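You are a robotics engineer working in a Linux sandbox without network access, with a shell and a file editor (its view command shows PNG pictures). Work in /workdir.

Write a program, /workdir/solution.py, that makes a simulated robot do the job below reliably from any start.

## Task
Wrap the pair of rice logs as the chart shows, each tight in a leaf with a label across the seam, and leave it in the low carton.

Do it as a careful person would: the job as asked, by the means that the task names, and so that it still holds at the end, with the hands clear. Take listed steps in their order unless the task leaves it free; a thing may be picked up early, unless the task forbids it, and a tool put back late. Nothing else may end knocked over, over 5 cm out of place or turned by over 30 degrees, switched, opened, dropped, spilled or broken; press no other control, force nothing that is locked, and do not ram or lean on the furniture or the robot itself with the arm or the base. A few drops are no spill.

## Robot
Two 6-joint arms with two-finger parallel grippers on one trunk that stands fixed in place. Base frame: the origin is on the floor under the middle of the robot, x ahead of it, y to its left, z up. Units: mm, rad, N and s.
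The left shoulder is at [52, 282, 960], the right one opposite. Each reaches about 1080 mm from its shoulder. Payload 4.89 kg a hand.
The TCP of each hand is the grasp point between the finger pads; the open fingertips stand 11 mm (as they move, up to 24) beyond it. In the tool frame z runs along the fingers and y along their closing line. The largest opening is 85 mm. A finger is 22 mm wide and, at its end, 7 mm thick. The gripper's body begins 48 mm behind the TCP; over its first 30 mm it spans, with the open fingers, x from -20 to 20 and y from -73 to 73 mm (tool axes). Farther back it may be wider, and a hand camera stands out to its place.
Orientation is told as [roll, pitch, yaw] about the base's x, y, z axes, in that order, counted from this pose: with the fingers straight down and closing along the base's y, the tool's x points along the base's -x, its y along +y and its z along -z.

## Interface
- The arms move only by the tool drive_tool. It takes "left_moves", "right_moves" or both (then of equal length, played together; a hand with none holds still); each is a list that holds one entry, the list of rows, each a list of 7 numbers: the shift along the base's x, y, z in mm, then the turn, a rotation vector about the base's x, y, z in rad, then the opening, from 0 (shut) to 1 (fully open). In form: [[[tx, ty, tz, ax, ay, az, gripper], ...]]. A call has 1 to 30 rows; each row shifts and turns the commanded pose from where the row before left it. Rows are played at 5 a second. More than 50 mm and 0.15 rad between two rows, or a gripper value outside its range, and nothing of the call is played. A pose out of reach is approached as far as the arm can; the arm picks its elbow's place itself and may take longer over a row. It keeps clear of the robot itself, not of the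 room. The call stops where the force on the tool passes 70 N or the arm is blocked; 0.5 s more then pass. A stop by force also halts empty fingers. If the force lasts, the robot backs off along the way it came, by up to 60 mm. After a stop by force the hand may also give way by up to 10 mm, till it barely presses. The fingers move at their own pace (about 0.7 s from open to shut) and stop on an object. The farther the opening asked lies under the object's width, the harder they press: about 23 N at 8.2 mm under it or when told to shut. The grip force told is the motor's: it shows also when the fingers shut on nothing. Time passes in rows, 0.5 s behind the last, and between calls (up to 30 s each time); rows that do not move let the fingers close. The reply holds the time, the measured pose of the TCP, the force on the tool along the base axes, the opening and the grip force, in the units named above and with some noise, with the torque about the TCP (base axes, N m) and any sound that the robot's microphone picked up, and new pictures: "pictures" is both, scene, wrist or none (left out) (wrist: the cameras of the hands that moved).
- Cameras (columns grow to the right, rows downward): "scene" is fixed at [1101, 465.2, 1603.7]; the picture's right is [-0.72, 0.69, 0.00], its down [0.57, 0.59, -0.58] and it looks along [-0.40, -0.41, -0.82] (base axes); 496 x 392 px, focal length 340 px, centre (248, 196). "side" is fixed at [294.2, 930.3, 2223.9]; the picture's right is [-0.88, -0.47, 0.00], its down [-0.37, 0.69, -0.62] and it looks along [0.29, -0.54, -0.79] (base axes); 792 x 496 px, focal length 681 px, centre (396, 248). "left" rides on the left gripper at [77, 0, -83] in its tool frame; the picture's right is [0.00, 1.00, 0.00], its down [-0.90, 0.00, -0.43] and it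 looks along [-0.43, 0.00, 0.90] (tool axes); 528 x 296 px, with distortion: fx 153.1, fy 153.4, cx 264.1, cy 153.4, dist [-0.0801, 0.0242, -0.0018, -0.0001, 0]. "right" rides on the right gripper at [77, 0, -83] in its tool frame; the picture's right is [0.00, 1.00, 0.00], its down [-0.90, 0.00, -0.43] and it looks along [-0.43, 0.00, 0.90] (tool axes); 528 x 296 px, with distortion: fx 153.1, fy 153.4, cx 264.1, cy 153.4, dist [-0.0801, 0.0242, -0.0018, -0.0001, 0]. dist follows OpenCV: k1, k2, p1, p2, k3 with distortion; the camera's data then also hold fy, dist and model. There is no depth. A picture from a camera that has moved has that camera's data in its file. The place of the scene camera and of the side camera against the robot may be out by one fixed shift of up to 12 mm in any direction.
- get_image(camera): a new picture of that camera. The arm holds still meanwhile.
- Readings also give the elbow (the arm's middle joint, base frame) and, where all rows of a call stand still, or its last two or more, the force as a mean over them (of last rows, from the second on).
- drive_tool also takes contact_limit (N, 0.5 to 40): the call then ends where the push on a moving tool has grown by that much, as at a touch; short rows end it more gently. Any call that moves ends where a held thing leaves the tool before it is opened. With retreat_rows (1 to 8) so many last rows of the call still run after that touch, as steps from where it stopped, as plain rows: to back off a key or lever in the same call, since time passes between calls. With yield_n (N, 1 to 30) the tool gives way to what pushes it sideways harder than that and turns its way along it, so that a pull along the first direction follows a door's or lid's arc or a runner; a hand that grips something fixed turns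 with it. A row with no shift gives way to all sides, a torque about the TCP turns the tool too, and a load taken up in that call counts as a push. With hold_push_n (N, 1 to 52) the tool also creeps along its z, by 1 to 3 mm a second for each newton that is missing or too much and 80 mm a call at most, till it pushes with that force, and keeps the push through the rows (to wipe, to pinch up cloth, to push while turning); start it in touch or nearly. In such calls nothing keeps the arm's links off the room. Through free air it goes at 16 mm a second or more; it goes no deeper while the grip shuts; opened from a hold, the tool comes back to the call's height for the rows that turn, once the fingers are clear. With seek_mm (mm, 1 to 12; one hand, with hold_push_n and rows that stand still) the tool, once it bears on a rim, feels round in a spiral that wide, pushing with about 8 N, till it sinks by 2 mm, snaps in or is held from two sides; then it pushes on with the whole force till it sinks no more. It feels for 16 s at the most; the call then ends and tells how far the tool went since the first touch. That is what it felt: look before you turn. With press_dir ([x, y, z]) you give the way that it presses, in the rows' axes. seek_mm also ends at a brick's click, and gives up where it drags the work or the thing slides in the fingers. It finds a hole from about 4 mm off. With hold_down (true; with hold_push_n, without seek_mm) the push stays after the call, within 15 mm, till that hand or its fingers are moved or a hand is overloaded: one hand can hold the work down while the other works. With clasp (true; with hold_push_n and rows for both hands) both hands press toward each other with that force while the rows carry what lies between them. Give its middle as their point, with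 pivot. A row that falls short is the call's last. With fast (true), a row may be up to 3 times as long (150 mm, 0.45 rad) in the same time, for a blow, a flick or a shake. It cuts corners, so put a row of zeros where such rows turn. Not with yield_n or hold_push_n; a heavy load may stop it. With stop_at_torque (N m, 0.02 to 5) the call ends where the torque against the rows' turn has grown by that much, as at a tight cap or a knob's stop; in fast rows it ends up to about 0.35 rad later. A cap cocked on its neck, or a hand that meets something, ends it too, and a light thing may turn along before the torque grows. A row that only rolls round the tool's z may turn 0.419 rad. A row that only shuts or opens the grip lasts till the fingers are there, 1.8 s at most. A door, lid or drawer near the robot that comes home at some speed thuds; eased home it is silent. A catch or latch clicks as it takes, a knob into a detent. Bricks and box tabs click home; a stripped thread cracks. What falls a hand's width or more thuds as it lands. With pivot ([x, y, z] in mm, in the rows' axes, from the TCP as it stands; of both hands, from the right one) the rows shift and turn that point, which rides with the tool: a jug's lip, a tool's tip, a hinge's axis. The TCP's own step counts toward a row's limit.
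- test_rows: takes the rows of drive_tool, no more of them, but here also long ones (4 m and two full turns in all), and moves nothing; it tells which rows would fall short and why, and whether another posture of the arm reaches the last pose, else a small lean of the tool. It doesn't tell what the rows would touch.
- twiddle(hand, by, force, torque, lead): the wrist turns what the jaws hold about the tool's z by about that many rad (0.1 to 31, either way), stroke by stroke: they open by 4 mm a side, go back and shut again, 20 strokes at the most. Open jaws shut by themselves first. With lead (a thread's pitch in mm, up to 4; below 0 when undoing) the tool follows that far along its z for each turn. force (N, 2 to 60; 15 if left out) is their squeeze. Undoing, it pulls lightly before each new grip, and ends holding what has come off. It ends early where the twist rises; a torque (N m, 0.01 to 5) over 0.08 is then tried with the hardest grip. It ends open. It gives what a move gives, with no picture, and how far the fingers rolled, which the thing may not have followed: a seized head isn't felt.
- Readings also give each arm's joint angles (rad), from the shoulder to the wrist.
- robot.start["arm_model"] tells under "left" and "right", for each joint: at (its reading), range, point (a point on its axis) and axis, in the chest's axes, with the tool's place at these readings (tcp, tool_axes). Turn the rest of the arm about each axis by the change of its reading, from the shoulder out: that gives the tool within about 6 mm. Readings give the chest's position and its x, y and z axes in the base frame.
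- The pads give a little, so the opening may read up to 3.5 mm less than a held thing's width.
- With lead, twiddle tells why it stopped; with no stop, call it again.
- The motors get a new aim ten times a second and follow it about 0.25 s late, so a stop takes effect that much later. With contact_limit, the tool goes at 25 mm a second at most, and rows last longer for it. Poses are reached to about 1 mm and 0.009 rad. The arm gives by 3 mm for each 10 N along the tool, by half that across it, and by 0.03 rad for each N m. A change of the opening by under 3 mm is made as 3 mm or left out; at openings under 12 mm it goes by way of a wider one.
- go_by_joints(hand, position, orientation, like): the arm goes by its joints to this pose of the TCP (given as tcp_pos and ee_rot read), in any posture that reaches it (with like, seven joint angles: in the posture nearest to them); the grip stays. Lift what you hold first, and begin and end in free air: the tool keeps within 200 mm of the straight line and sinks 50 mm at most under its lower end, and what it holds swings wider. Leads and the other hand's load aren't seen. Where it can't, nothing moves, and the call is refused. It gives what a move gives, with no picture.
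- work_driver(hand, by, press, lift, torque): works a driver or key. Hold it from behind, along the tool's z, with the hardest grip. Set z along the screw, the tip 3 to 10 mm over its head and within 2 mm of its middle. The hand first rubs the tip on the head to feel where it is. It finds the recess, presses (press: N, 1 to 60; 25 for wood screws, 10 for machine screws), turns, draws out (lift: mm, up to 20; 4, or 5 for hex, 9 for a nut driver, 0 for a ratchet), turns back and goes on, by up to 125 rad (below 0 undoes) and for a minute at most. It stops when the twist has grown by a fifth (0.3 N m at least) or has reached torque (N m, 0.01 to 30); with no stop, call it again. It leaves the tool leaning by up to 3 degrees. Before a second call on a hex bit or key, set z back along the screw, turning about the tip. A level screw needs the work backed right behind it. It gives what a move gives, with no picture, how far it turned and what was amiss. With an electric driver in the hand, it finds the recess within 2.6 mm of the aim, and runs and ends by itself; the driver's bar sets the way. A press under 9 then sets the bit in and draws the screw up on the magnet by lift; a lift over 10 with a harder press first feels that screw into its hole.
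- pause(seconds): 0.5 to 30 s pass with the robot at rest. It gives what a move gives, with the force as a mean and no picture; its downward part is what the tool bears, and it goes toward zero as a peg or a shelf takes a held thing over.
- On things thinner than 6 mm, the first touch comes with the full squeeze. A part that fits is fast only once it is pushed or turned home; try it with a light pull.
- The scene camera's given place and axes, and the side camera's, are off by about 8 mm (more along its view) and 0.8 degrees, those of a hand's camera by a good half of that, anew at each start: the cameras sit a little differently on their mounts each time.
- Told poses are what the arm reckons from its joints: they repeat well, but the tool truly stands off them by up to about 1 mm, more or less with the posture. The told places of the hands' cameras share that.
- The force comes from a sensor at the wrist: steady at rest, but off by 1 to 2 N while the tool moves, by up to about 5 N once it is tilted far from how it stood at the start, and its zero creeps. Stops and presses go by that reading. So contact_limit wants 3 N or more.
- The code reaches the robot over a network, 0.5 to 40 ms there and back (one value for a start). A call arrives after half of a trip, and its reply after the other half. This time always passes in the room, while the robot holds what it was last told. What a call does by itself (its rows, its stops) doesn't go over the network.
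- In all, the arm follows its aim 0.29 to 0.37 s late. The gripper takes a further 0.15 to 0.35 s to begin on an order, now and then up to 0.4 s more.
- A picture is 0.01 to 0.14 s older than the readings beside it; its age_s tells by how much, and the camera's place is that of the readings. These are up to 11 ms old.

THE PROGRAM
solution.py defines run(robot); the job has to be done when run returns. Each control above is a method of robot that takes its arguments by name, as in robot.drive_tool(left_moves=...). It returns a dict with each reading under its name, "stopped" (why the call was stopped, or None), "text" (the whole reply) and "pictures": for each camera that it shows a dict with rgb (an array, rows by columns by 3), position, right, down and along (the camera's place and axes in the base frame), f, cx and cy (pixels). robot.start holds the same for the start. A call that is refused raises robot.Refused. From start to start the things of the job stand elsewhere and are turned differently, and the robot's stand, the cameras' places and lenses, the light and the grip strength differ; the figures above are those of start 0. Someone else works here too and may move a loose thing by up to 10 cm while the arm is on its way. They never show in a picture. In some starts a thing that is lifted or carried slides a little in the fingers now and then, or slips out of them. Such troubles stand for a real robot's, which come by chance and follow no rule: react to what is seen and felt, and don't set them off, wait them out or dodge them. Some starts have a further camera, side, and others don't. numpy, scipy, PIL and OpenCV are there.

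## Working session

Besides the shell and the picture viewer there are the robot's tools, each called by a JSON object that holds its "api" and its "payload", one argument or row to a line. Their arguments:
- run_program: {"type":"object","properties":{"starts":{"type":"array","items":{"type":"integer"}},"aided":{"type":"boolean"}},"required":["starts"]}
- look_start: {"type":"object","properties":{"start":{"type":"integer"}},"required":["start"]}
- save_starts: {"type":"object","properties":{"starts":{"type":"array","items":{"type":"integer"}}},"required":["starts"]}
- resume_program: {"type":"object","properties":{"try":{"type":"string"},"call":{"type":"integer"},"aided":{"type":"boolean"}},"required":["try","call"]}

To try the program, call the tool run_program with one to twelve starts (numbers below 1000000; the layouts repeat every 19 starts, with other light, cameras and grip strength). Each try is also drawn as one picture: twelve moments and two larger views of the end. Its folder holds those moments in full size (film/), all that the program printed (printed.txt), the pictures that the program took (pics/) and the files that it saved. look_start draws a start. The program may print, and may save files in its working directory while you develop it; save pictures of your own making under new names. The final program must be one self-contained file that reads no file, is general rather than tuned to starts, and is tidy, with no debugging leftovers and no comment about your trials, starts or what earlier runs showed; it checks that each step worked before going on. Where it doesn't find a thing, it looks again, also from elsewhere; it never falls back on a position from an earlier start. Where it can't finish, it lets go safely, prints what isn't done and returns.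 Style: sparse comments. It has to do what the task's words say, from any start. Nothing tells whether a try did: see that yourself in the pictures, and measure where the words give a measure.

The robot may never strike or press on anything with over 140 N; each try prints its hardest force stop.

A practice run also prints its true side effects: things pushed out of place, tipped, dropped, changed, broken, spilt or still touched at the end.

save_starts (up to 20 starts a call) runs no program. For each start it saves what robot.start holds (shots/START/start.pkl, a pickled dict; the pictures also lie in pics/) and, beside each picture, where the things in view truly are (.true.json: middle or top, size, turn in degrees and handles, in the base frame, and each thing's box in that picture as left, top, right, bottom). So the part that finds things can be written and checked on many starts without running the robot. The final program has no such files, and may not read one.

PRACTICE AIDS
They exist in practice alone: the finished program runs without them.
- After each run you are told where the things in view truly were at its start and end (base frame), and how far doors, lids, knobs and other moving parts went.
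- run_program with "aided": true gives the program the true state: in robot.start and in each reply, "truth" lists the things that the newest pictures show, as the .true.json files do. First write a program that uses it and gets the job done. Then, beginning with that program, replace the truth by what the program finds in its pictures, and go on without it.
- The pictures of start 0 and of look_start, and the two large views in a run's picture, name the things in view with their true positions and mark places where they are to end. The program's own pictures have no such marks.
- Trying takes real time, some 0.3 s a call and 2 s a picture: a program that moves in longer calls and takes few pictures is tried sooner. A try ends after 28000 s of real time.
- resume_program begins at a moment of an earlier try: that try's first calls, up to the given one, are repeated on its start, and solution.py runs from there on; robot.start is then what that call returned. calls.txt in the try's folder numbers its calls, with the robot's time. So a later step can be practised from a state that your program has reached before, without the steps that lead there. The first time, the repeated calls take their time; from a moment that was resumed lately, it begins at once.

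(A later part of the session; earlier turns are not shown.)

View /workdir/tmp/m.png

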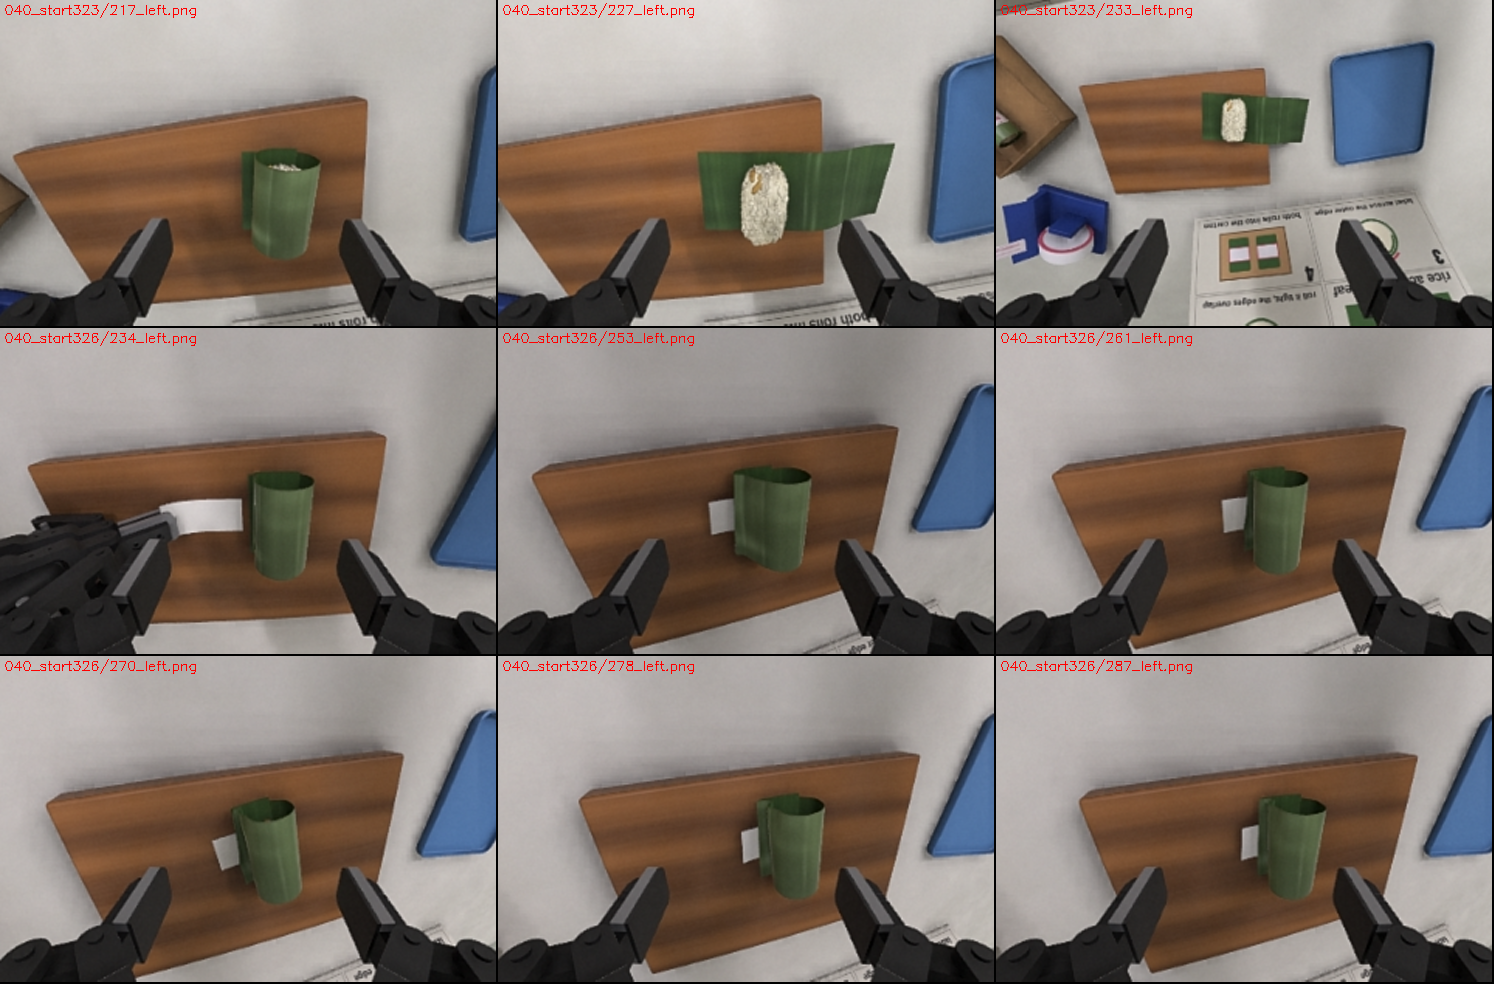

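```bash
cd /workdir; ls; ls dev; wc -l dev/core.py dev/vis.py dev/job.py dev/dev.py; cat dev/job.py
```

```text
dev
pics
runs
shots
solution.py
start0
tmp
base.py
chk.py
core.py
dbg.py
dev.py
dry.py
dry2.py
e1.py
e10.py
e11.py
e12.py
e13.py
e14.py
e15.py
e16.py
e2.py
e20.py
e21.py
e22.py
e3.py
e4.py
e5.py
e6.py
e7.py
e8.py
e9.py
folds.py
job.py
kin.py
lay.py
mk.sh
mont.py
moved.py
off.py
out.sh
pick.py
prof.py
res.py
short.sh
side.sh
sum.py
tr.py
turns.py
vis.py
wind.py
  251 dev/core.py
  418 dev/vis.py
  574 dev/job.py
   67 dev/dev.py
 1310 total


# ---------------------------------------------------------------- poses

OVERHANG = 20.0
LOG_ON_LEAF = 111.0 - LEAF_LENGTH / 2
FOLD_DEPTH, GRIP_DEPTH = 2.8, 4.3
FLAT, STROKE = 14.7, (-26, 19)

# The front and rear fingertips' way over the log, ahead of its axis and above the board.
FOLD = [((-46, 40), (-62, 30)), ((-40, 42), (-78, 20)), ((-32, 42), (-88, 12)), ((-10, 42), (-64, 8.5)), ((2, 41), (-48, 7)),
        ((6, 40), (-35, 7)), ((9, 38), (-24, 7)), ((13, 34), (-18.5, 7)), ((17, 28), (-18.5, 8.5)), ((19.5, 21), (-19, 11))]

# Places along the lane in which a roll is wound, mm.
TUCK_X, REST_X, LABEL_TIP_X, END_X = -22.0, -46.0, 38.0, 32.0


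def finger_pose(frame, a, h, tilt, opening, b=0.0, finger=1, camera=-1):
    """Puts the inner tip of the forward finger (1), or the point between the tips (0), at (a, b, h).

    The fingers close along u and point forward by tilt; the camera is on the left (1) or right (-1).
    """
    R = rot(frame.v, -tilt) @ tool_axes(-UP, camera * frame.v)
    return frame.at(a, b, h) - R[:, 2] * tip_length(opening) - R[:, 1] * camera * finger * opening / 2, R, opening


def roll_pose(frame, x=0.0, up=0.0, turn=0.0, depth=FOLD_DEPTH):
    """Holds a roll by its sides at x, so far up, turned forward by turn, the tips depth past its axis."""
    return finger_pose(frame, x - depth * sin(turn), 17.3 + up - depth * cos(turn), -turn, 35.0, finger=0)[:2]


def watch_pose(roll, turn=0.0):
    return roll_pose(roll.moved(0, -15), 20 + 45 * sin(turn), 45 * cos(turn), turn)


def press_pose(leaf, a, h, lean):
    """Fingertips at a height over the leaf, side by side across it."""
    R = tool_axes(leaf.u * sin(lean) - UP * cos(lean), -leaf.u)
    return leaf.at(a, 0, h + 11 * abs(sin(lean))) - tip_length(44) * R[:, 2], R


def log_pose(log, tilt, up=0.0):
    """Holds the log by its ends."""
    R = tool_axes(log.u * sin(tilt) - UP * cos(tilt), -log.u)
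    return log.at(0, 0, LOG_WIDTH / 2 + up) - (8.5 + tilt / 10) * R[:, 2], R


def pinch_pose(holder, place, skew, back=0.0):
    """Pinches the top of the label at that place, or stands so far back from it."""
    R = tool_axes(holder.u * cos(LABEL_SLOPE) - UP * sin(LABEL_SLOPE), holder.v) @ rot((0, 1, 0), -skew)
    return holder.world(on_plate(7 - back, place)) - tip_length(0) * R[:, 2], R


def label_pose(lane, x, h, skew):
    """Shut fingertips at (x, h) that point back along the lane and hold a label glue up."""
    R = finger_pose(lane, x, h, -55, 0, finger=0, camera=1)[1] @ rot((0, 1, 0), -skew)
    return lane.at(x, 0, h + 11 * sin(skew) * cos(55)) - tip_length(0) * R[:, 2], R


def leaned(pose, axis, angle, pivot):
    turn = rot(axis, angle)
    return pivot + turn @ (pose[0] - pivot), turn @ pose[1]


def within_reach(arm, make, angles=np.arange(0, 36, 1.0), spare=6):
    """The first angle at which the arm reaches all the poses that make gives."""
    for angle in angles:
        if arm.spare(*make(angle)) >= spare:
            return angle
    raise Trouble('out of reach')


# ---------------------------------------------------------------- the job

def lies_on(log, leaf):
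    a, b, h = leaf.local(log.o)
    return abs(a) < 65 and abs(b) < 22 and abs(h) < 5


def well_laid(log, leaf):
    a, b, _ = leaf.local(log.o)
    return abs(a - LOG_ON_LEAF) < 3.5 and abs(b) < 6 and abs(wrap(log.yaw - leaf.yaw, 180)) < 5


class Job:
    def __init__(self, robot):
        self.robot = robot
        self.left, self.right = Arm(robot, 'left'), Arm(robot, 'right')
        self.packed = {}
        self.skew = None
        self.aside = 0.0

    def note(self, tag, arm=None, lane=None):
        pass

    # Looking

    def look(self, arm, tag=''):
        return Shot(arm, self.robot.get_image(camera=arm.name)['pictures'][arm.name])

    def find(self, arm, name, spot, first, target):
        """What spot finds from the first pose or, failing that, from other sides."""
        distance = np.linalg.norm(first[0] - target) + 40
        for pose in (first, arm.view(target, distance, 35), arm.view(target, distance, -35, 10)):
            arm.travel(pose, over=None if np.linalg.norm(pose[0] - arm.p) < 130 else CRUISE_Z, opening=FULL_OPEN)
            found = spot(self.look(arm, name))
            if found:
                return found
        raise Trouble(f'the {name} is not in sight')

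    def calibrate(self, arm, overview, leaves):
        """Fits the hand camera's mount to the leaves as seen from several sides."""
        shots = [overview]
        for roll in (-85, 0, 85):
            arm.travel(arm.view((leaves[0].o + leaves[1].o) / 2, 130, roll, 10, 25), over=None)
            shots.append(self.look(arm, 'cal'))
        leaves, fitting = align(shots, leaves, leaf_outline, LEAFY, (12, 6, 3, 2), calibrate=True)
        self.note('cal %.2f' % fitting)
        if fitting < 0.5:
            raise Trouble('the views of the leaves do not agree')
        return leaves

    def survey(self):
        def pair(shot):
            leaves = spot_leaves(shot)
            return (shot, leaves) if len(leaves) == 2 else None
        left, right = self.left, self.right
        right.park()
        overview, leaves = self.find(left, 'pair of leaves', pair, left.view(WORK_SPOT, 280), WORK_SPOT)
        leaves = self.calibrate(left, overview, leaves)
        guess = leaves[0].toward(leaves[1], 0.5).moved(BOARD[0] / 2 + OVERHANG - LEAF_LENGTH / 2)
        self.board = spot_board(overview, guess) or guess
        self.note('board %s %.1f fit %.2f' % (guess.local(self.board.o), self.board.yaw - guess.yaw, spot_board.fit))
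        left.park()
        pose = right.view(PACKING_SPOT, 290, 0, 15)
        right.travel(pose, opening=FULL_OPEN)
        self.calibrate(right, self.look(right, 'survey'), leaves)
        self.carton = self.find(right, 'carton', lambda shot: spot_carton(shot, self.board), pose, PACKING_SPOT)
        self.holder = self.find(right, 'label holder', spot_blue, pose, PACKING_SPOT)
        self.see_holder()
        right.park()

    def take_stock(self, spot, name):
        """Looks over the board and the tray."""
        middle = self.board.at(-20, 110)
        return self.find(self.left, name, spot, self.left.view(middle, 270), middle)

    def see_holder(self):
        arm = self.right
        for _ in range(3):
            target = self.holder.world(on_plate(31, 0)) + 90 * self.holder.u
            arm.path([raised(arm.pose, max(0, 920 - arm.p[2]))])
            holder, self.labels = self.find(arm, 'next label', lambda shot: spot_holder(shot, self.holder),
                                            arm.view(target, 70, 0, 15), target)
            moved, self.holder = holder.distance(self.holder), holder
            if moved < 25:
                break

    def see_bed(self, arm, leaf):
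        """The leaf as it lies now, and the log on it."""
        def spot(shot):
            logs = spot_logs(shot, leaf, (-110, 130), (-90, 90))
            found = min(spot_leaves(shot, logs), key=leaf.distance, default=leaf)
            (seen,), fitting = align([shot], [found.facing(leaf.yaw) if found.distance(leaf) < 50 else leaf], leaf_outline, LEAFY)
            self.note('bed fit %.2f' % fitting)
            if logs and fitting > 0.35:
                return seen, align([shot], [min(logs, key=seen.distance)], log_outline, RICY, (5, 3))[0][0]
        return self.find(arm, 'leaf with its log', spot, arm.view(leaf.at(20), 100), leaf.at(20))

    def see_roll(self, guess, turn=0.0):
        """The roll near the guess, and the picture of it."""
        def spot(shot):
            if spot_logs(shot, guess, (-70, 70), (-60, 60)):
                raise Trouble('the leaf has come open')
            roll = spot_roll(shot, guess)
            return roll and (roll, shot)
        roll, shot = self.find(self.left, 'roll', spot, self.left.reachable(*watch_pose(guess, turn)), guess.o)
        self.note('roll', roll, shot)
        return roll, shot

    # The log on its leaf

    def lay_log(self, log, leaf):
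        arm, bed = self.left, leaf.moved(LOG_ON_LEAF)
        if not on_board(self.board, bed.o, 30):
            bed = leaf.moved(-LOG_ON_LEAF)
        bed = bed.facing(0)
        tilt = within_reach(arm, lambda t: (raised(log_pose(log, t), 75), raised(log_pose(bed, t), 75)))

        def spot(shot):
            found = min(spot_logs(shot, log, (-130, 130), (-130, 130)), key=log.distance, default=None)
            return found and align([shot], [supported(shot, self.board, found)], log_outline, RICY, (5, 3))[0][0]

        for _ in range(4):
            seen = self.find(arm, 'log', spot, raised(log_pose(log, tilt), 70), log.o)
            moved, log = seen.distance(log), seen
            if moved < 12:
                break
        pose = log_pose(log, tilt)
        arm.travel(raised(pose, 38), over=None, opening=72)
        arm.feel(pose, 6, 3)
        arm.clamp(52.8, 49.8); self.note('log', arm)
        pose = log_pose(bed, tilt, 0.7)
        arm.path([raised(arm.pose, 12)], step=12)
        arm.travel(raised(pose, 20), over=pose[0][2] + 20)
        arm.path([raised(pose, 8)], step=12)
        arm.feel(pose, 4, 6)
        arm.grip(70)
        arm.path([raised(pose, 25), (*raised(pose, 60), FULL_OPEN)], step=25)

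    def at_edge(self, leaf):
        a, b, _ = self.board.local(leaf.at(-LEAF_LENGTH / 2))
        return abs(a + BOARD[0] / 2 + OVERHANG) < 8 and abs(b) < 85 and abs(wrap(leaf.yaw - self.board.yaw)) < 8

    def drag_leaf(self, leaf, log):
        """Presses on the leaf beside the log and draws both to the board's near edge."""
        arm, ahead = self.left, leaf.local(log.o)[0]
        if ahead < 0 and abs(wrap(leaf.yaw + 180 - self.board.yaw)) < 125:
            leaf, ahead = leaf.moved(0, 0, 180), -ahead
        home = self.board.moved(LEAF_LENGTH / 2 - BOARD[0] / 2 - OVERHANG, 65)
        spots = [a for a in range(-40, 71, 2) if abs(a - ahead) > 36 and on_board(self.board, leaf.at(a), 14)]
        if not spots:
            raise Trouble('the leaf has slid off the board')
        a = min(spots, key=abs)
        way = [leaf.toward(home, t) for t in np.linspace(0, 1, 13)]
        lean = within_reach(arm, lambda lean: [press_pose(frame, a, 10, lean) for frame in way])
        arm.travel(arm.reachable(*press_pose(leaf, a, 45, lean)), over=None, opening=44)
        arm.path([press_pose(leaf, a, 8, lean)], step=20)
        arm.feel(press_pose(leaf, a, -4, lean), 3, 8); self.note('press', arm)
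        h = max(arm.p[2] - press_pose(leaf, a, 0, lean)[0][2], -3)
        arm.path([press_pose(frame, a, h, lean) for frame in way], step=8); self.note('dragged', arm)
        arm.path([arm.reachable(*raised(arm.pose, 50))], step=20)
        return home

    def make_bed(self, leaf, log):
        """Gets the leaf to hang over the board's edge with the log across it."""
        for _ in range(5):
            if not lies_on(log, leaf) or self.at_edge(leaf) and not well_laid(log, leaf):
                self.lay_log(log, leaf)
            elif not self.at_edge(leaf):
                leaf = self.drag_leaf(leaf, log)
            leaf, log = self.see_bed(self.left, leaf)
            self.note('bed %s %.1f' % (leaf.local(log.o)[:2], wrap(log.yaw - leaf.yaw, 180)))
            if self.at_edge(leaf) and well_laid(log, leaf):
                return leaf, log
        raise Trouble('the log does not stay in its place on the leaf')

    # Rolling up

    def pinch_skew(self):
        """How far askew the fingers must take the next label to reach it."""
        return within_reach(self.right, lambda skew: [pinch_pose(self.holder, self.labels[0], skew, back) for back in (0, 50)])

    def choose_lane(self, tucker):
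        """Where on the board, and which way, to roll: within reach and off any other leaf. Also the reach to spare."""
        options, skew = [], self.pinch_skew()
        limit = max([-BOARD[1] / 2] + [self.board.local(leaf.o)[1] + 44 for leaf in self.spare_leaves])
        for a, b, yaw in itertools.product(range(-36, 5, 4), range(12, 85, 8), range(-124, -84, 3)):
            lane = Frame(self.board.at(a, b), yaw)
            corners = self.board.local(lane.moved(5).world(box(116, 66, 0)))
            room = min(BOARD[0] / 2 - np.abs(corners[:, 0]).max(), BOARD[1] / 2 - corners[:, 1].max(),
                       corners[:, 1].min() - limit)
            if room < 0 or abs(self.right.roll_of(*label_pose(lane, 150, 100, skew))) > 168:
                continue
            spare = min(self.left.spare(roll_pose(lane, -10, 30, -40), roll_pose(lane, END_X + 15, 0, 25), roll_pose(lane, END_X, 30)),
                        tucker.spare(roll_pose(lane, 85, 85), roll_pose(lane, 2, 23, 65), roll_pose(lane, 0, 30)))
            options.append((min(spare, 30) + min(room, 15), lane, spare))
        if not options:
            raise Trouble('there is no room to roll')
        return max(options, key=lambda option: option[0])[1:]

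    def plan_fold(self, leaf):
        """The hand that folds this leaf, and the lane."""
        plans = []
        for arm in (self.left, self.right) if self.skew is None else (self.left,):
            lane, spare = self.choose_lane(arm)
            plans.append((min(spare, arm.spare(roll_pose(leaf, LOG_ON_LEAF)), 10), arm, lane))
        self.note('spare %s' % [(round(p[0]), p[1].name) for p in plans])
        return max(plans, key=lambda plan: plan[0])[1:]

    def fold(self, arm, leaf, log):
        """Lifts the leaf's overhanging end with a fingertip, takes it over the log and pinches it to both sides."""
        edge = leaf.moved(-LEAF_LENGTH / 2)
        s = edge.local(log.o)[0] - 0.5

        def at(*where):
            return finger_pose(edge, *where)

        def tips(front, rear):
            gap = np.subtract(front, rear)
            return at(s + front[0], front[1], heading(gap), np.hypot(*gap))

        arm.travel(at(-30, 40, 45, 0), over=None, opening=0)
        arm.path([at(-15, -12, 45, 0), at(3, -13, 45, 0), at(12, 3, 48, 0), at(34, 9, 48, 0), at(48, 24, 42, 0),
                  at(s - 50, 36, 32, 0)], step=10)
        arm.path([tips(*pair) for pair in FOLD[:3]], step=8)
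        arm.path([tips(*pair) for pair in FOLD[3:5]], step=6, turn=4.6)
        arm.path([tips(*pair) for pair in FOLD[5:8]], step=3, turn=4.6); self.note('hung', arm, edge.moved(s))
        tilt = within_reach(arm, lambda tilt: [roll_pose(edge, s, 0, -tilt)], spare=1)
        arm.path([tips(*pair) for pair in FOLD[8:] if heading(np.subtract(*pair)) > tilt]
                 + [(*roll_pose(edge, s, -0.6, -tilt), 39)], step=4, turn=4.6)
        arm.clamp(33, 31); self.note('fold', arm, edge.moved(s))

    def lift_fold(self, arm, leaf):
        arm.path([arm.reachable(arm.p + 10 * leaf.u + up * UP, arm.R) for up in (30, 70)], step=15)
        arm.travel(roll_pose(self.lane, 85, 85), over=None, turn=4); self.note('hung', arm, self.lane)

    def tuck(self, arm):
        """Lays the folded leaf down in the lane so that the long end trails ahead and the short end goes under the log."""
        def at(*where):
            return roll_pose(self.lane, *where)
        arm.path([at(85, 70), at(62, 63), at(44, 56, 3), at(27, 47, 16), at(15, 39, 38), at(7, 31, 56), at(2, 23, 65),
                  at(1, 14, 62)], step=8, turn=5.7); self.note('hung', arm, self.lane)
        arm.path([at(0, 8, 54), at(-3, 3.5, 46), at(-6, -0.3, 37)], step=2)
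        arm.path([at(TUCK_X, -0.3, 37)], step=3); self.note('drawn', arm, self.lane)
        arm.grip(42)
        clear = arm.p + 10 * UP + 14 * self.lane.u, arm.R
        arm.path([(arm.p + 3 * UP + self.lane.u, arm.R), clear, backed(clear, 25)], step=6)

    def roll_up(self, leaf, log):
        leaf, log = self.make_bed(leaf, log)
        arm, self.lane = self.plan_fold(leaf)
        self.note('lane %s %.0f %s' % (self.board.local(self.lane.o)[:2], self.lane.yaw, arm.name))
        if arm is self.right:
            self.left.park()
            leaf, log = self.see_bed(arm, leaf)
        self.fold(arm, leaf, log)
        self.lift_fold(arm, leaf)
        self.tuck(arm)
        if arm is self.right:
            arm.park()
        return self.lane.moved(TUCK_X + 5)

    def take(self, roll, turn):
        arm, pose = self.left, roll_pose(roll, 0, 0, turn, GRIP_DEPTH)
        arm.travel(backed(pose, 36), over=None, opening=46)
        arm.feel(pose, 7, 2.5)
        arm.clamp(33.3); self.note('take', arm)

    def turn(self, start, end, turns):
        """Turns the held roll between two angles while it goes from one frame to the other."""
        count = int(max(abs(turns[1] - turns[0]) / 7, start.distance(end) / 6)) + 1
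        self.left.path([roll_pose(start.toward(end, t), 0, 0, np.interp(t, (0, 1), turns), GRIP_DEPTH)
                        for t in np.linspace(0, 1, count + 1)[1:]])

    def release(self, arm):
        arm.grip(44)
        arm.path([backed(arm.pose, 30)], step=15)

    def stroke(self, roll, goal, turns=STROKE, aside=0.0):
        """Rolls on by one of the log's flats, holding the roll so far from its middle. Tells where to look for it."""
        if abs(wrap(roll.yaw - goal.yaw)) < 4:
            roll = Frame(roll.o, goal.yaw)
        try:
            self.take(roll.moved(0, -aside), turns[0])
            self.turn(roll.moved(0, -aside), goal.moved(0, -aside), turns)
        except Trouble as trouble:
            print('A stroke failed:', trouble)
            self.aside = max(self.aside - 3.5, 18)
            goal = Frame((*self.left.p[:2], BOARD_Z), roll.yaw).moved(0, aside)
        self.release(self.left)
        return goal

    def tighten(self, roll):
        """Rolls on until half a label's length of leaf is left, and draws the roll back from the label's place."""
        rest = self.lane.moved(REST_X)
        for _ in range(7):
            roll, shot = self.see_roll(roll)
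            tail = tail_of(shot, roll)
            if tail > 70:
                raise Trouble('the leaf has come open')
            if tail > 27:
                roll = self.stroke(roll, Frame(roll.at(FLAT), self.lane.yaw) if tail > 27 + FLAT else rest)
            elif roll.distance(rest) > 8:
                roll = self.stroke(roll, rest, (0, 0))
            else:
                return roll
        raise Trouble('the roll does not turn')

    # The label

    def fetch_label(self):
        arm = self.right
        self.see_holder()
        skew = self.pinch_skew()

        def at(back):
            return pinch_pose(self.holder, self.labels[0], skew, back)

        arm.travel(at(50), over=920, opening=20)
        arm.path([at(20)], step=20)
        arm.feel(at(0), 6, 2)
        arm.grip(0); self.note('label skew %.0f' % skew, arm)
        face = self.holder.u * sin(LABEL_SLOPE) + UP * cos(LABEL_SLOPE)
        peeled = at(-12)[0] + 32 * face
        arm.path([arm.reachable(peeled + d * face, arm.R) for d in (0, 25)], step=8)
        self.labels, self.skew = self.labels[1:] or self.labels, skew

    def put_label(self, roll):
        """Holds the label on the board, glue up, sets the seam down on it and rolls on."""
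        left, right, lane = self.left, self.right, self.lane
        if self.skew is None:
            self.fetch_label()
        right.travel(label_pose(lane, LABEL_TIP_X + 90, 120, self.skew), over=960)
        right.path([label_pose(lane, LABEL_TIP_X + d, h, self.skew) for d, h in ((60, 60), (40, 40), (15, 15), (0, 7.5))], step=15)
        roll, shot = self.see_roll(roll)
        label = spot_label(shot, lane.moved(LABEL_TIP_X - 55))
        self.note('laid', label, shot)
        if label is None:
            self.skew = None
            raise Trouble('the label does not lie on the board')
        start, flat, end = (label.moved(a) for a in (5, 7.3, 10.5))
        self.take(roll, STROKE[0])
        left.path([roll_pose(roll, 0, 50, -33, GRIP_DEPTH), roll_pose(start, 19, 50, -33, GRIP_DEPTH)], step=12)
        left.path([roll_pose(start, d, h, -33, GRIP_DEPTH) for d, h in ((18, 36), (0, 0.3))], step=4)
        self.labelled, self.skew = True, None
        self.note('landed', left, lane)
        self.turn(start, flat, (-33, -26))
        right.path([raised(right.pose, 4)])
        right.grip(14)
        right.path([(right.p + 20 * lane.u + 8 * UP, right.R)], step=2)
        right.path([(right.p + 100 * lane.u + 80 * UP, right.R)])
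        self.turn(flat, end, (-26, -16))
        self.release(left)
        right.park()
        return end

    def wind(self, roll):
        """Rolls on until the label is wound on and lies on top. The fingers keep beside it while its glue is bare."""
        self.aside = LABEL_WIDTH / 2 + 14.5
        for _ in range(12):
            roll, shot = self.see_roll(roll, 16)
            turn = label_turn(shot, roll)
            if abs(turn) < 25:
                return roll
            goal = self.lane.moved(min(END_X, self.lane.local(roll.o)[0] + FLAT))
            roll = self.stroke(roll, goal, aside=self.aside if abs(turn) > 135 else 0)
        raise Trouble('the label does not come up')

    # The carton

    def carry(self, roll, goal, aim=None):
        """Takes the roll to the goal, which aim may correct from the view above it."""
        def pose(frame, lean):
            return leaned(roll_pose(frame, 0, 0, 0, 5.0), frame.u, lean, frame.at(0, 0, 17))
        roll = roll.facing(-90)
        arm = max((self.left, self.right), key=lambda arm: min(arm.spare(pose(roll, 0), pose(goal, 0)), 10))
        lean = within_reach(arm, lambda lean: [raised(pose(frame, lean), 45) for frame in (roll, goal)])
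        self.note('carry %s %.0f' % (arm.name, lean))
        if arm is self.right:
            self.left.park()
            roll = self.find(arm, 'roll', lambda shot: spot_roll(shot, roll), arm.reachable(*watch_pose(roll)), roll.o)
        here = pose(roll, lean)
        arm.travel(backed(here, 38), over=None, opening=48)
        arm.feel(here, 7, 2.5)
        arm.clamp(33.3, 31.5); self.note('take', arm)
        arm.path([raised(here, 12)], step=12)
        over = pose(goal, lean)[0][2] + TABLE_Z + CARTON[2] + 18 - goal.o[2]
        arm.travel(raised(pose(goal, lean), over - pose(goal, lean)[0][2]), over=over)
        there = pose(aim(self.look(arm, 'aim')) if aim else goal, lean)
        arm.travel(raised(there, over - there[0][2]), over=None)
        arm.feel(there, 4, 6)
        arm.grip(44)
        arm.path([backed(arm.pose, 30), arm.reachable(*raised(there, 70))], step=20)
        return arm

    def place(self, side):
        """Where a roll is to lie in the carton."""
        carton = self.carton.facing(-90, 90)
        return Frame(carton.at(27 * side, 0, CARTON_Z - TABLE_Z), carton.yaw)

    def pack(self, roll):
        side = -1 if 1 in self.packed else 1

        def aim(shot):
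            (near,), fitting = align([shot], [self.carton], carton_outline, BROWNISH, (6, 3, 2))
            self.note('aim %s %.2f' % (self.carton.local(near.o), fitting))
            self.carton = near if fitting > 0.3 else spot_carton(shot, self.board) or self.carton
            return self.place(side)

        arm = self.carry(roll, self.place(side), aim)
        for side in [side, *self.packed]:
            self.inspect(arm, side)
        if arm is self.right:
            arm.park()

    def inspect(self, arm, side):
        """Counts a roll as packed if it lies in its place with the label up."""
        def spot(shot):
            roll = spot_roll(shot, place, 16)
            return roll and (roll, label_turn(shot, roll))
        place = self.place(side)
        self.packed.pop(side, None)
        roll, turn = self.find(arm, 'packed roll', spot, arm.reachable(*raised(watch_pose(place), 25)), place.o)
        self.note('packed %s %s' % (place.local(roll.o), turn), None, place)
        if abs(turn) > 40:
            self.carry(roll, self.lane)
            raise Trouble('the label is not up')
        self.packed[side] = roll

    # The whole

    def let_go(self):
        """Sets down what the hands hold, but for a label, and takes them up."""
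        for arm in (self.right, self.left):
            with contextlib.suppress(Stopped):
                if arm.holding:
                    arm.feel(raised(arm.pose, TABLE_Z + 20 - arm.p[2]), 4, np.inf)
                if arm.width > 25 or arm is self.right and self.skew is None:
                    arm.grip(min(FULL_OPEN, arm.width + 10))
                if arm.p[2] < CRUISE_Z:
                    arm.path([backed(arm.pose, 30)], step=15)
                    arm.path([arm.reachable(*raised(arm.pose, 50))], step=25)
        with contextlib.suppress(Stopped):
            self.right.park(0 if self.skew is not None else FULL_OPEN)

    def wrap_log(self, leaves_left):
        """Takes one log to a roll with its seam beside the label's place, from whatever state it is in."""
        def spot(shot):
            logs = [supported(shot, self.board, log) for log in spot_logs(shot, Frame((0, 0, TRAY_Z), 0), (560, 975), (-200, 700))]
            leaves = spot_leaves(shot, logs)
            if len(leaves) < leaves_left:
                roll = spot_loose_roll(shot, self.board, self.packed.values())
                return roll and (leaves, None, roll)
            leaves = align([shot], leaves, leaf_outline, LEAFY)[0]
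            return logs and (leaves, min(logs, key=lambda log: (-log.o[2], log.o[0])), None)

        leaves, log, roll = self.take_stock(spot, 'log')
        if log:
            self.spare_leaves = leaves[1:]
            roll = self.roll_up(leaves[0].facing(self.board.yaw - 30), log)
        return self.tighten(roll.facing(self.lane.yaw))

    def find_roll(self):
        """Finds the labelled roll, wherever it has come to lie, and brings it to the lane."""
        def spot(shot):
            return spot_loose_roll(shot, self.board, self.packed.values())
        try:
            roll = self.take_stock(spot, 'roll')
            roll = self.see_roll(roll.facing(self.lane.yaw))[0]
        except Trouble:
            self.left.park()
            roll = self.find(self.right, 'roll', spot, self.right.view(self.carton.o, 200), self.carton.o)
        if abs(roll.o[2] - BOARD_Z) < 5 and roll.distance(self.lane) < 55 and abs(wrap(roll.yaw - self.lane.yaw)) < 20:
            return roll
        self.right.park()
        self.carry(roll, self.lane)
        self.right.park()
        return self.lane

    def make_roll(self, leaves_left):
        self.labelled = False
        for tries_left in range(5, -1, -1):
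            try:
                roll = self.find_roll() if self.labelled else self.put_label(self.wrap_log(leaves_left))
                return self.pack(self.wind(roll))
            except Trouble as trouble:
                if not tries_left:
                    raise
                print('Trying again:', trouble)
                self.note('trouble', None, getattr(self, 'lane', None))
                self.let_go()

    def run(self):
        try:
            self.survey()
            for leaves_left in (2, 1):
                self.make_roll(leaves_left)
            print('Both rolls are wrapped, labelled and in the carton.')
        except (Trouble, self.robot.Refused) as trouble:
            print(f'Not done: {2 - len(self.packed)} of the two rolls not wrapped, labelled and packed, since {trouble}.')
            self.let_go()
        with contextlib.suppress(Stopped):
            self.left.park()
```

```bash
cd /workdir; cat dev/core.py; cat dev/dev.py; cat dev/mk.sh; cat dev/res.py
```

```text
import contextlib
import itertools

import cv2
import numpy as np
from scipy.optimize import least_squares
from scipy.spatial.transform import Rotation as Rot

UP = np.array([0.0, 0.0, 1.0])
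TOOL_DOWN = np.diag([-1.0, 1.0, -1.0])

# Arm geometry, mm.
PLANE_OFFSET, WRIST_LINK, HAND_LENGTH, ARM_REACH = 134.0, 100.0, 242.0, 802.0
FULL_OPEN = 85.0

# The things of the job, mm.
TABLE_Z, BOARD_Z = 740.0, 765.0
CRUISE_Z = 900.0

# Where the hands first look, over the table's left and right halves.
WORK_SPOT, PACKING_SPOT = np.array([780, 170, BOARD_Z]), np.array([850, -230, BOARD_Z])


class Trouble(Exception):
    """A step did not work."""


class Stopped(Trouble):
    """The robot ended a move early."""


def unit(v):
    v = np.asarray(v, float)
    return v / np.linalg.norm(v)


def rot(axis, deg):
    return Rot.from_rotvec(unit(axis) * np.radians(deg)).as_matrix()


def sin(deg):
    return np.sin(np.radians(deg))


def cos(deg):
    return np.cos(np.radians(deg))


def heading(v):
    return np.degrees(np.arctan2(v[1], v[0]))


def wrap(deg, period=360):
    return (deg + period / 2) % period - period / 2


def tool_axes(z, x):
    z = unit(z)
    x = unit(x - z * (x @ z))
    return np.column_stack([x, np.cross(z, x), z])


def tip_length(width):
    """How far the fingertips stand beyond the TCP."""
    return np.sqrt(57.5 ** 2 - (width / 2 - 5.5) ** 2) - 33


def backed(pose, distance):
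    return pose[0] - distance * pose[1][:, 2], pose[1]


def raised(pose, height):
    return pose[0] + height * UP, pose[1]


class Frame:
    """A level frame: u ahead, v to its left, heights from the origin."""

    def __init__(self, origin, yaw):
        self.o, self.yaw = np.array(origin, float), yaw
        self.u = np.array([cos(yaw), sin(yaw), 0.0])
        self.v = np.cross(UP, self.u)
        self.axes = np.column_stack([self.u, self.v, UP])

    def at(self, a, b=0.0, h=0.0):
        return self.o + self.axes @ (a, b, h)

    def world(self, points):
        return self.o + np.asarray(points, float) @ self.axes.T

    def local(self, points):
        return (np.asarray(points, float) - self.o) @ self.axes

    def moved(self, a, b=0.0, turn=0.0):
        return Frame(self.at(a, b), self.yaw + turn)

    def toward(self, other, share):
        return Frame(self.o + (other.o - self.o) * share, self.yaw + wrap(other.yaw - self.yaw) * share)

    def facing(self, yaw, period=180):
        """The same thing's frame, turned by whole periods to face as near that way as it can."""
        return Frame(self.o, yaw + wrap(self.yaw - yaw, period))

    def distance(self, other):
        return np.linalg.norm((other.o - self.o)[:2])


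class Arm:
    def __init__(self, robot, name):
        self.robot, self.name = robot, name
        self.side = 1 if name == 'left' else -1
        self.shoulder = np.array(robot.start['chest position']) + robot.start['arm_model'][name]['point'][0]
        self.mount = np.zeros(6)
        self.reply = robot.start
        self.opening = min(FULL_OPEN, self.width)
        self.p, self.R = self.measured()

    def read(self, key):
        return np.array(self.reply[f'{self.name}_{key}'], float)

    @property
    def width(self):
        return float(self.read('gripper_width'))

    @property
    def holding(self):
        return self.read('gripper_force') > 1.5 and self.width > 25

    @property
    def pose(self):
        return self.p, self.R

    def measured(self):
        return self.read('tcp_pos'), Rot.from_euler('xyz', self.read('ee_rot')).as_matrix() @ TOOL_DOWN

    def _wrist(self, p, z):
        """The last wrist link's direction, and the reach to spare, for a tool at p that points along z."""
        w = p - HAND_LENGTH * z - self.shoulder
        pan = heading(w) + self.side * np.degrees(np.arcsin(PLANE_OFFSET / np.hypot(*w[:2])))
        out = np.array([cos(pan), sin(pan), 0.0])
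        link = unit(np.cross(z, np.cross(UP, out)))
        joint = w - WRIST_LINK * link
        return link, ARM_REACH - np.hypot(joint @ out, joint[2])

    def spare(self, *poses):
        return min(self._wrist(p, R[:, 2])[1] for p, R in (pose[:2] for pose in poses))

    def roll_of(self, p, R):
        home = -self._wrist(p, R[:, 2])[0]
        return np.degrees(np.arctan2(R[:, 0] @ np.cross(R[:, 2], home), R[:, 0] @ home))

    def rolled(self, p, z, roll):
        return p, tool_axes(z, rot(z, roll) @ -self._wrist(p, z)[0])

    def outward(self, p):
        return unit((p - self.shoulder) * (1, 1, 0))

    def reachable(self, p, R):
        """The pose, drawn toward the shoulder if it lies too far."""
        return p + min(0, self.spare((p, R))) * self.outward(p), R

    def _rows(self, way, step, turn):
        """The rows through the way, and the pose after each."""
        p, R, opening, rows, poses = self.p, self.R, self.opening, [], []
        for pose in way:
            opening = pose[2] if len(pose) > 2 else opening
            shift, spin = pose[0] - p, Rot.from_matrix(pose[1] @ R.T).as_rotvec()
            n = max(1, int(np.ceil(max(np.linalg.norm(shift) / step, np.degrees(np.linalg.norm(spin)) / turn))))
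            rows += [[float(v) for v in (*shift / n, *spin / n, opening / FULL_OPEN)]] * n
            poses += [(p + shift * t, Rot.from_rotvec(spin * t).as_matrix() @ R, opening) for t in np.arange(1, n + 1) / n]
            p, R = pose[:2]
        return rows, poses

    def _play(self, rows, options):
        """Tells why the rows were stopped, if they were."""
        for i in range(0, len(rows), 30):
            self.reply = self.robot.drive_tool(**{f'{self.name}_moves': [rows[i:i + 30]]}, **options)
            self.opening = rows[i:i + 30][-1][6] * FULL_OPEN
            if self.reply['stopped']:
                return self.reply['stopped']

    def path(self, way, step=45.0, turn=8.3, **options):
        """Goes through the poses (p, R[, opening]) in rows of at most so many mm and degrees."""
        for _ in range(4):
            rows, poses = self._rows(way, step, turn)
            stop = self._play(rows, options)
            if not stop:
                self.p, self.R = poses[-1][:2]
                return
            self.p, self.R = self.measured()
            # A loss that the grip force does not bear out is no reason to stop.
            if 'held thing' not in stop or not self.holding:
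                break
            way = poses[np.argmin([np.linalg.norm(pose[0] - self.p) for pose in poses]):]
        raise Stopped(stop)

    def feel(self, pose, limit, slack):
        """Goes to the pose gently; a touch may end the move only within the slack of it."""
        try:
            self.path([pose], step=5, contact_limit=limit)
        except Stopped:
            if np.linalg.norm(self.p - pose[0]) > slack:
                raise

    def grip(self, opening):
        self.path([(self.p, self.R, opening)])

    def clamp(self, *openings):
        """Shuts to one opening after the other until something a little wider is held."""
        for opening in openings:
            with contextlib.suppress(Stopped):
                self.grip(opening)
            if self.holding and 0.9 < self.width - opening < 8:
                return
            self.grip(opening + 10)
        raise Trouble(f'the {self.name} hand missed its grip')

    def route(self, pose, over=None):
        """Poses that lead up to a height, across without winding the wrist through its stop, and down."""
        p0, p1 = self.p.copy(), pose[0].copy()
        if over is not None:
            p0[2], p1[2] = max(p0[2], over), max(p1[2], over)
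        r0, r1 = self.roll_of(p0, self.R), self.roll_of(p1, pose[1])
        z0, z1 = self.R[:, 2], pose[1][:, 2]
        n = int(max(np.linalg.norm(p1 - p0) / 42, np.hypot(r1 - r0, np.degrees(np.arccos(min(1, z0 @ z1)))) / 7)) + 1
        way = [(p0, self.R)] if p0[2] > self.p[2] else []
        way += [self.rolled(p0 + (p1 - p0) * t, unit(z0 + (z1 - z0) * t), r0 + (r1 - r0) * t)
                for t in np.linspace(0, 1, n + 1)[1:]]
        way = [self.reachable(*w) for w in way]
        return (way if p1[2] > pose[0][2] else way[:-1]) + [pose]

    def travel(self, pose, over=CRUISE_Z, opening=None, **pace):
        way = self.route(pose[:2], over)
        self.path(way if opening is None else [(*w, opening) for w in way], **pace)
        self.p, self.R = self.measured()

    def park(self, opening=FULL_OPEN):
        p = self.shoulder + (540, 15 * self.side, 20)
        if np.linalg.norm(p - self.p) > 10:
            self.travel(self.rolled(p, -UP, 0), opening=opening)

    def view(self, target, distance, roll=0.0, lean=0.0, beyond=0.0):
        """A pose that shows the target, leaning outward as far as the reach asks."""
        target = np.asarray(target, float)
        while True:
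            z = sin(lean) * self.outward(target) - cos(lean) * UP
            p, R = self.rolled(target - distance * z, z, roll)
            pose = p - beyond * R[:, 0], R
            if self.spare(pose) > 10 or lean >= 50:
                return pose
            lean += 2.5

import json
np.set_printoptions(precision=1, suppress=True, linewidth=200)
_path = Arm.path
def traced(self, way, *a, **k):
    import inspect
    stop = None
    try:
        _path(self, way, *a, **k)
    except Stopped as e:
        stop = str(e); raise
    finally:
        p, R = self.measured()
        with open('trace.txt', 'a') as f:
            f.write(json.dumps([self.name, [s.function for s in inspect.stack()[1:4]], self.reply['t'], way[-1][0].round(1).tolist(), (p - way[-1][0]).round(1).tolist(),
                                Rot.from_matrix(R @ way[-1][1].T).as_rotvec(degrees=True).round(1).tolist(), self.read('ft_force').tolist(), self.width, float(self.read('gripper_force')), stop]) + '\n')
Arm.path = traced
class DevJob(Job):
    last = {}
    def look(self, arm, tag=''):
        self.last = r = self.robot.get_image(camera=arm.name)
        with open('shots.txt', 'a') as f:
            f.write(json.dumps([tag, arm.name, arm.mount.tolist(), [t for t in r.get('truth', []) if 'centre' in t], getattr(self, 'lane', None) and [*self.lane.o, self.lane.yaw],
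                                arm.reply['t'], list(map(float, r['pictures'][arm.name]['position'])), self.state()]) + '\n')
        return Shot(arm, r['pictures'][arm.name])
    def state(self):
        def lit(v):
            if isinstance(v, Frame): return 'Frame(%s, %r)' % (v.o.tolist(), float(v.yaw))
            if isinstance(v, dict): return '{%s}' % ', '.join('%r: %s' % (k, lit(x)) for k, x in v.items())
            if isinstance(v, list): return '[%s]' % ', '.join(map(lit, v))
            return repr(v.item() if hasattr(v, 'item') else v)
        return lit({k: v for k, v in vars(self).items() if k not in ('robot', 'left', 'right', 'last')})
    def note(self, tag, arm=None, g=None):
        s = tag
        if tag == 'roll':
            roll, shot, g = arm, g, self.lane
            s += ' %s yaw %.1f tail %d turn %d fit %.2f %.2f' % (g.local(roll.o)[:2], roll.yaw - g.yaw, tail_of(shot, roll), label_turn(shot, roll), *spot_roll.fit)
        elif tag == 'laid':
            label, g = arm, self.lane
            s += ' %s fit %.2f %.2f' % (label and (g.local(label.o)[:2], round(label.yaw - g.yaw, 1)), *spot_label.fit)
        elif arm:
            s += ' t%.0f Fz%.0f w%.1f g%.0f' % (arm.reply['t'], arm.read('ft_force')[2], arm.width, arm.read('gripper_force'))
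        if g is None or 'truth' not in self.robot.start:
            return print(s)
        if tag in ('fold', 'drawn', 'landed', 'hung', 'trouble'):
            self.look(arm or self.left, 'dbg')
        r = self.last
        f = lambda c, d: '(%.0f/%.0f h%.0f b%.0f)' % (g.local(c)[0], g.local(d)[0], (g.local(c)[2] + g.local(d)[2]) / 2, (g.local(c)[1] + g.local(d)[1]) / 2)
        many = tag.startswith('packed')
        near = lambda name: [t for t in sorted(truth(r, name), key=lambda t: np.linalg.norm(np.array(t['centre']) - g.at(10)))[:1 + many] if np.linalg.norm(np.array(t['centre']) - g.o) < 150]
        s += ' |'
        for t in near('leaf'):
            c = t['own_corners']
            s += ' in' + f(c[1], c[2]) + ' out' + f(c[0], c[3]) + ' top %.0f' % (t['top_z'] - g.o[2])
        for t in near('log'):
            s += ' log(%.0f %.0f h%.0f)' % tuple(g.local(t['centre'])) + ' box %.0f' % (t['foot_top_z'][1] - t['foot_top_z'][0])
        for t in near('sticky label'):
            c = t['own_corners']
            s += ' label' + f(c[0], c[1]) + f(c[2], c[3])
        print(s)

def run(robot):
    try:
        DevJob(robot).run()
    except Exception:
        import traceback
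        print(traceback.format_exc()[-700:])
#!/bin/bash
cd /workdir; cat dev/core.py dev/vis.py dev/job.py dev/dbg.py ${1:-dev/dev.py} > solution.py
# usage: res.py RUN START t body.py : builds a resume script with the job's state at time t
import sys, json, subprocess
d = f'runs/{sys.argv[1]}_start{sys.argv[2]}'; t = float(sys.argv[3])
S = [json.loads(l) for l in open(d + '/shots.txt')]; S0 = [s for s in S if s[5] <= t + 0.01]
mounts = {s[1]: s[2] for s in S}
calls = [l.split() for l in open(d + '/calls.txt')]
print('call', [c for c in calls if float(c[1]) <= t + 0.01][-1])
lane = ([s[4] for s in S if s[5] >= t - 0.01 and s[4]] or [[800, 200, 765, -90]])[0]
head = f'''
def run(robot):
    job = DevJob(robot); job.lane = g = Frame({lane[:3]}, {lane[3]}); left, right = job.left, job.right
    left.mount, right.mount = np.array({mounts['left']}), np.array({mounts['right']})
    vars(job).update({S0[-1][7] if len(S0[-1]) > 7 else {}})
    for arm in (left, right):
        if arm.holding: arm.opening = 33.3
'''
open('tmp/d.py', 'w').write(open('dev/dev.py').read() + head + ''.join('    ' + l for l in open(sys.argv[4])))
subprocess.run(['dev/mk.sh', 'tmp/d.py'])
```

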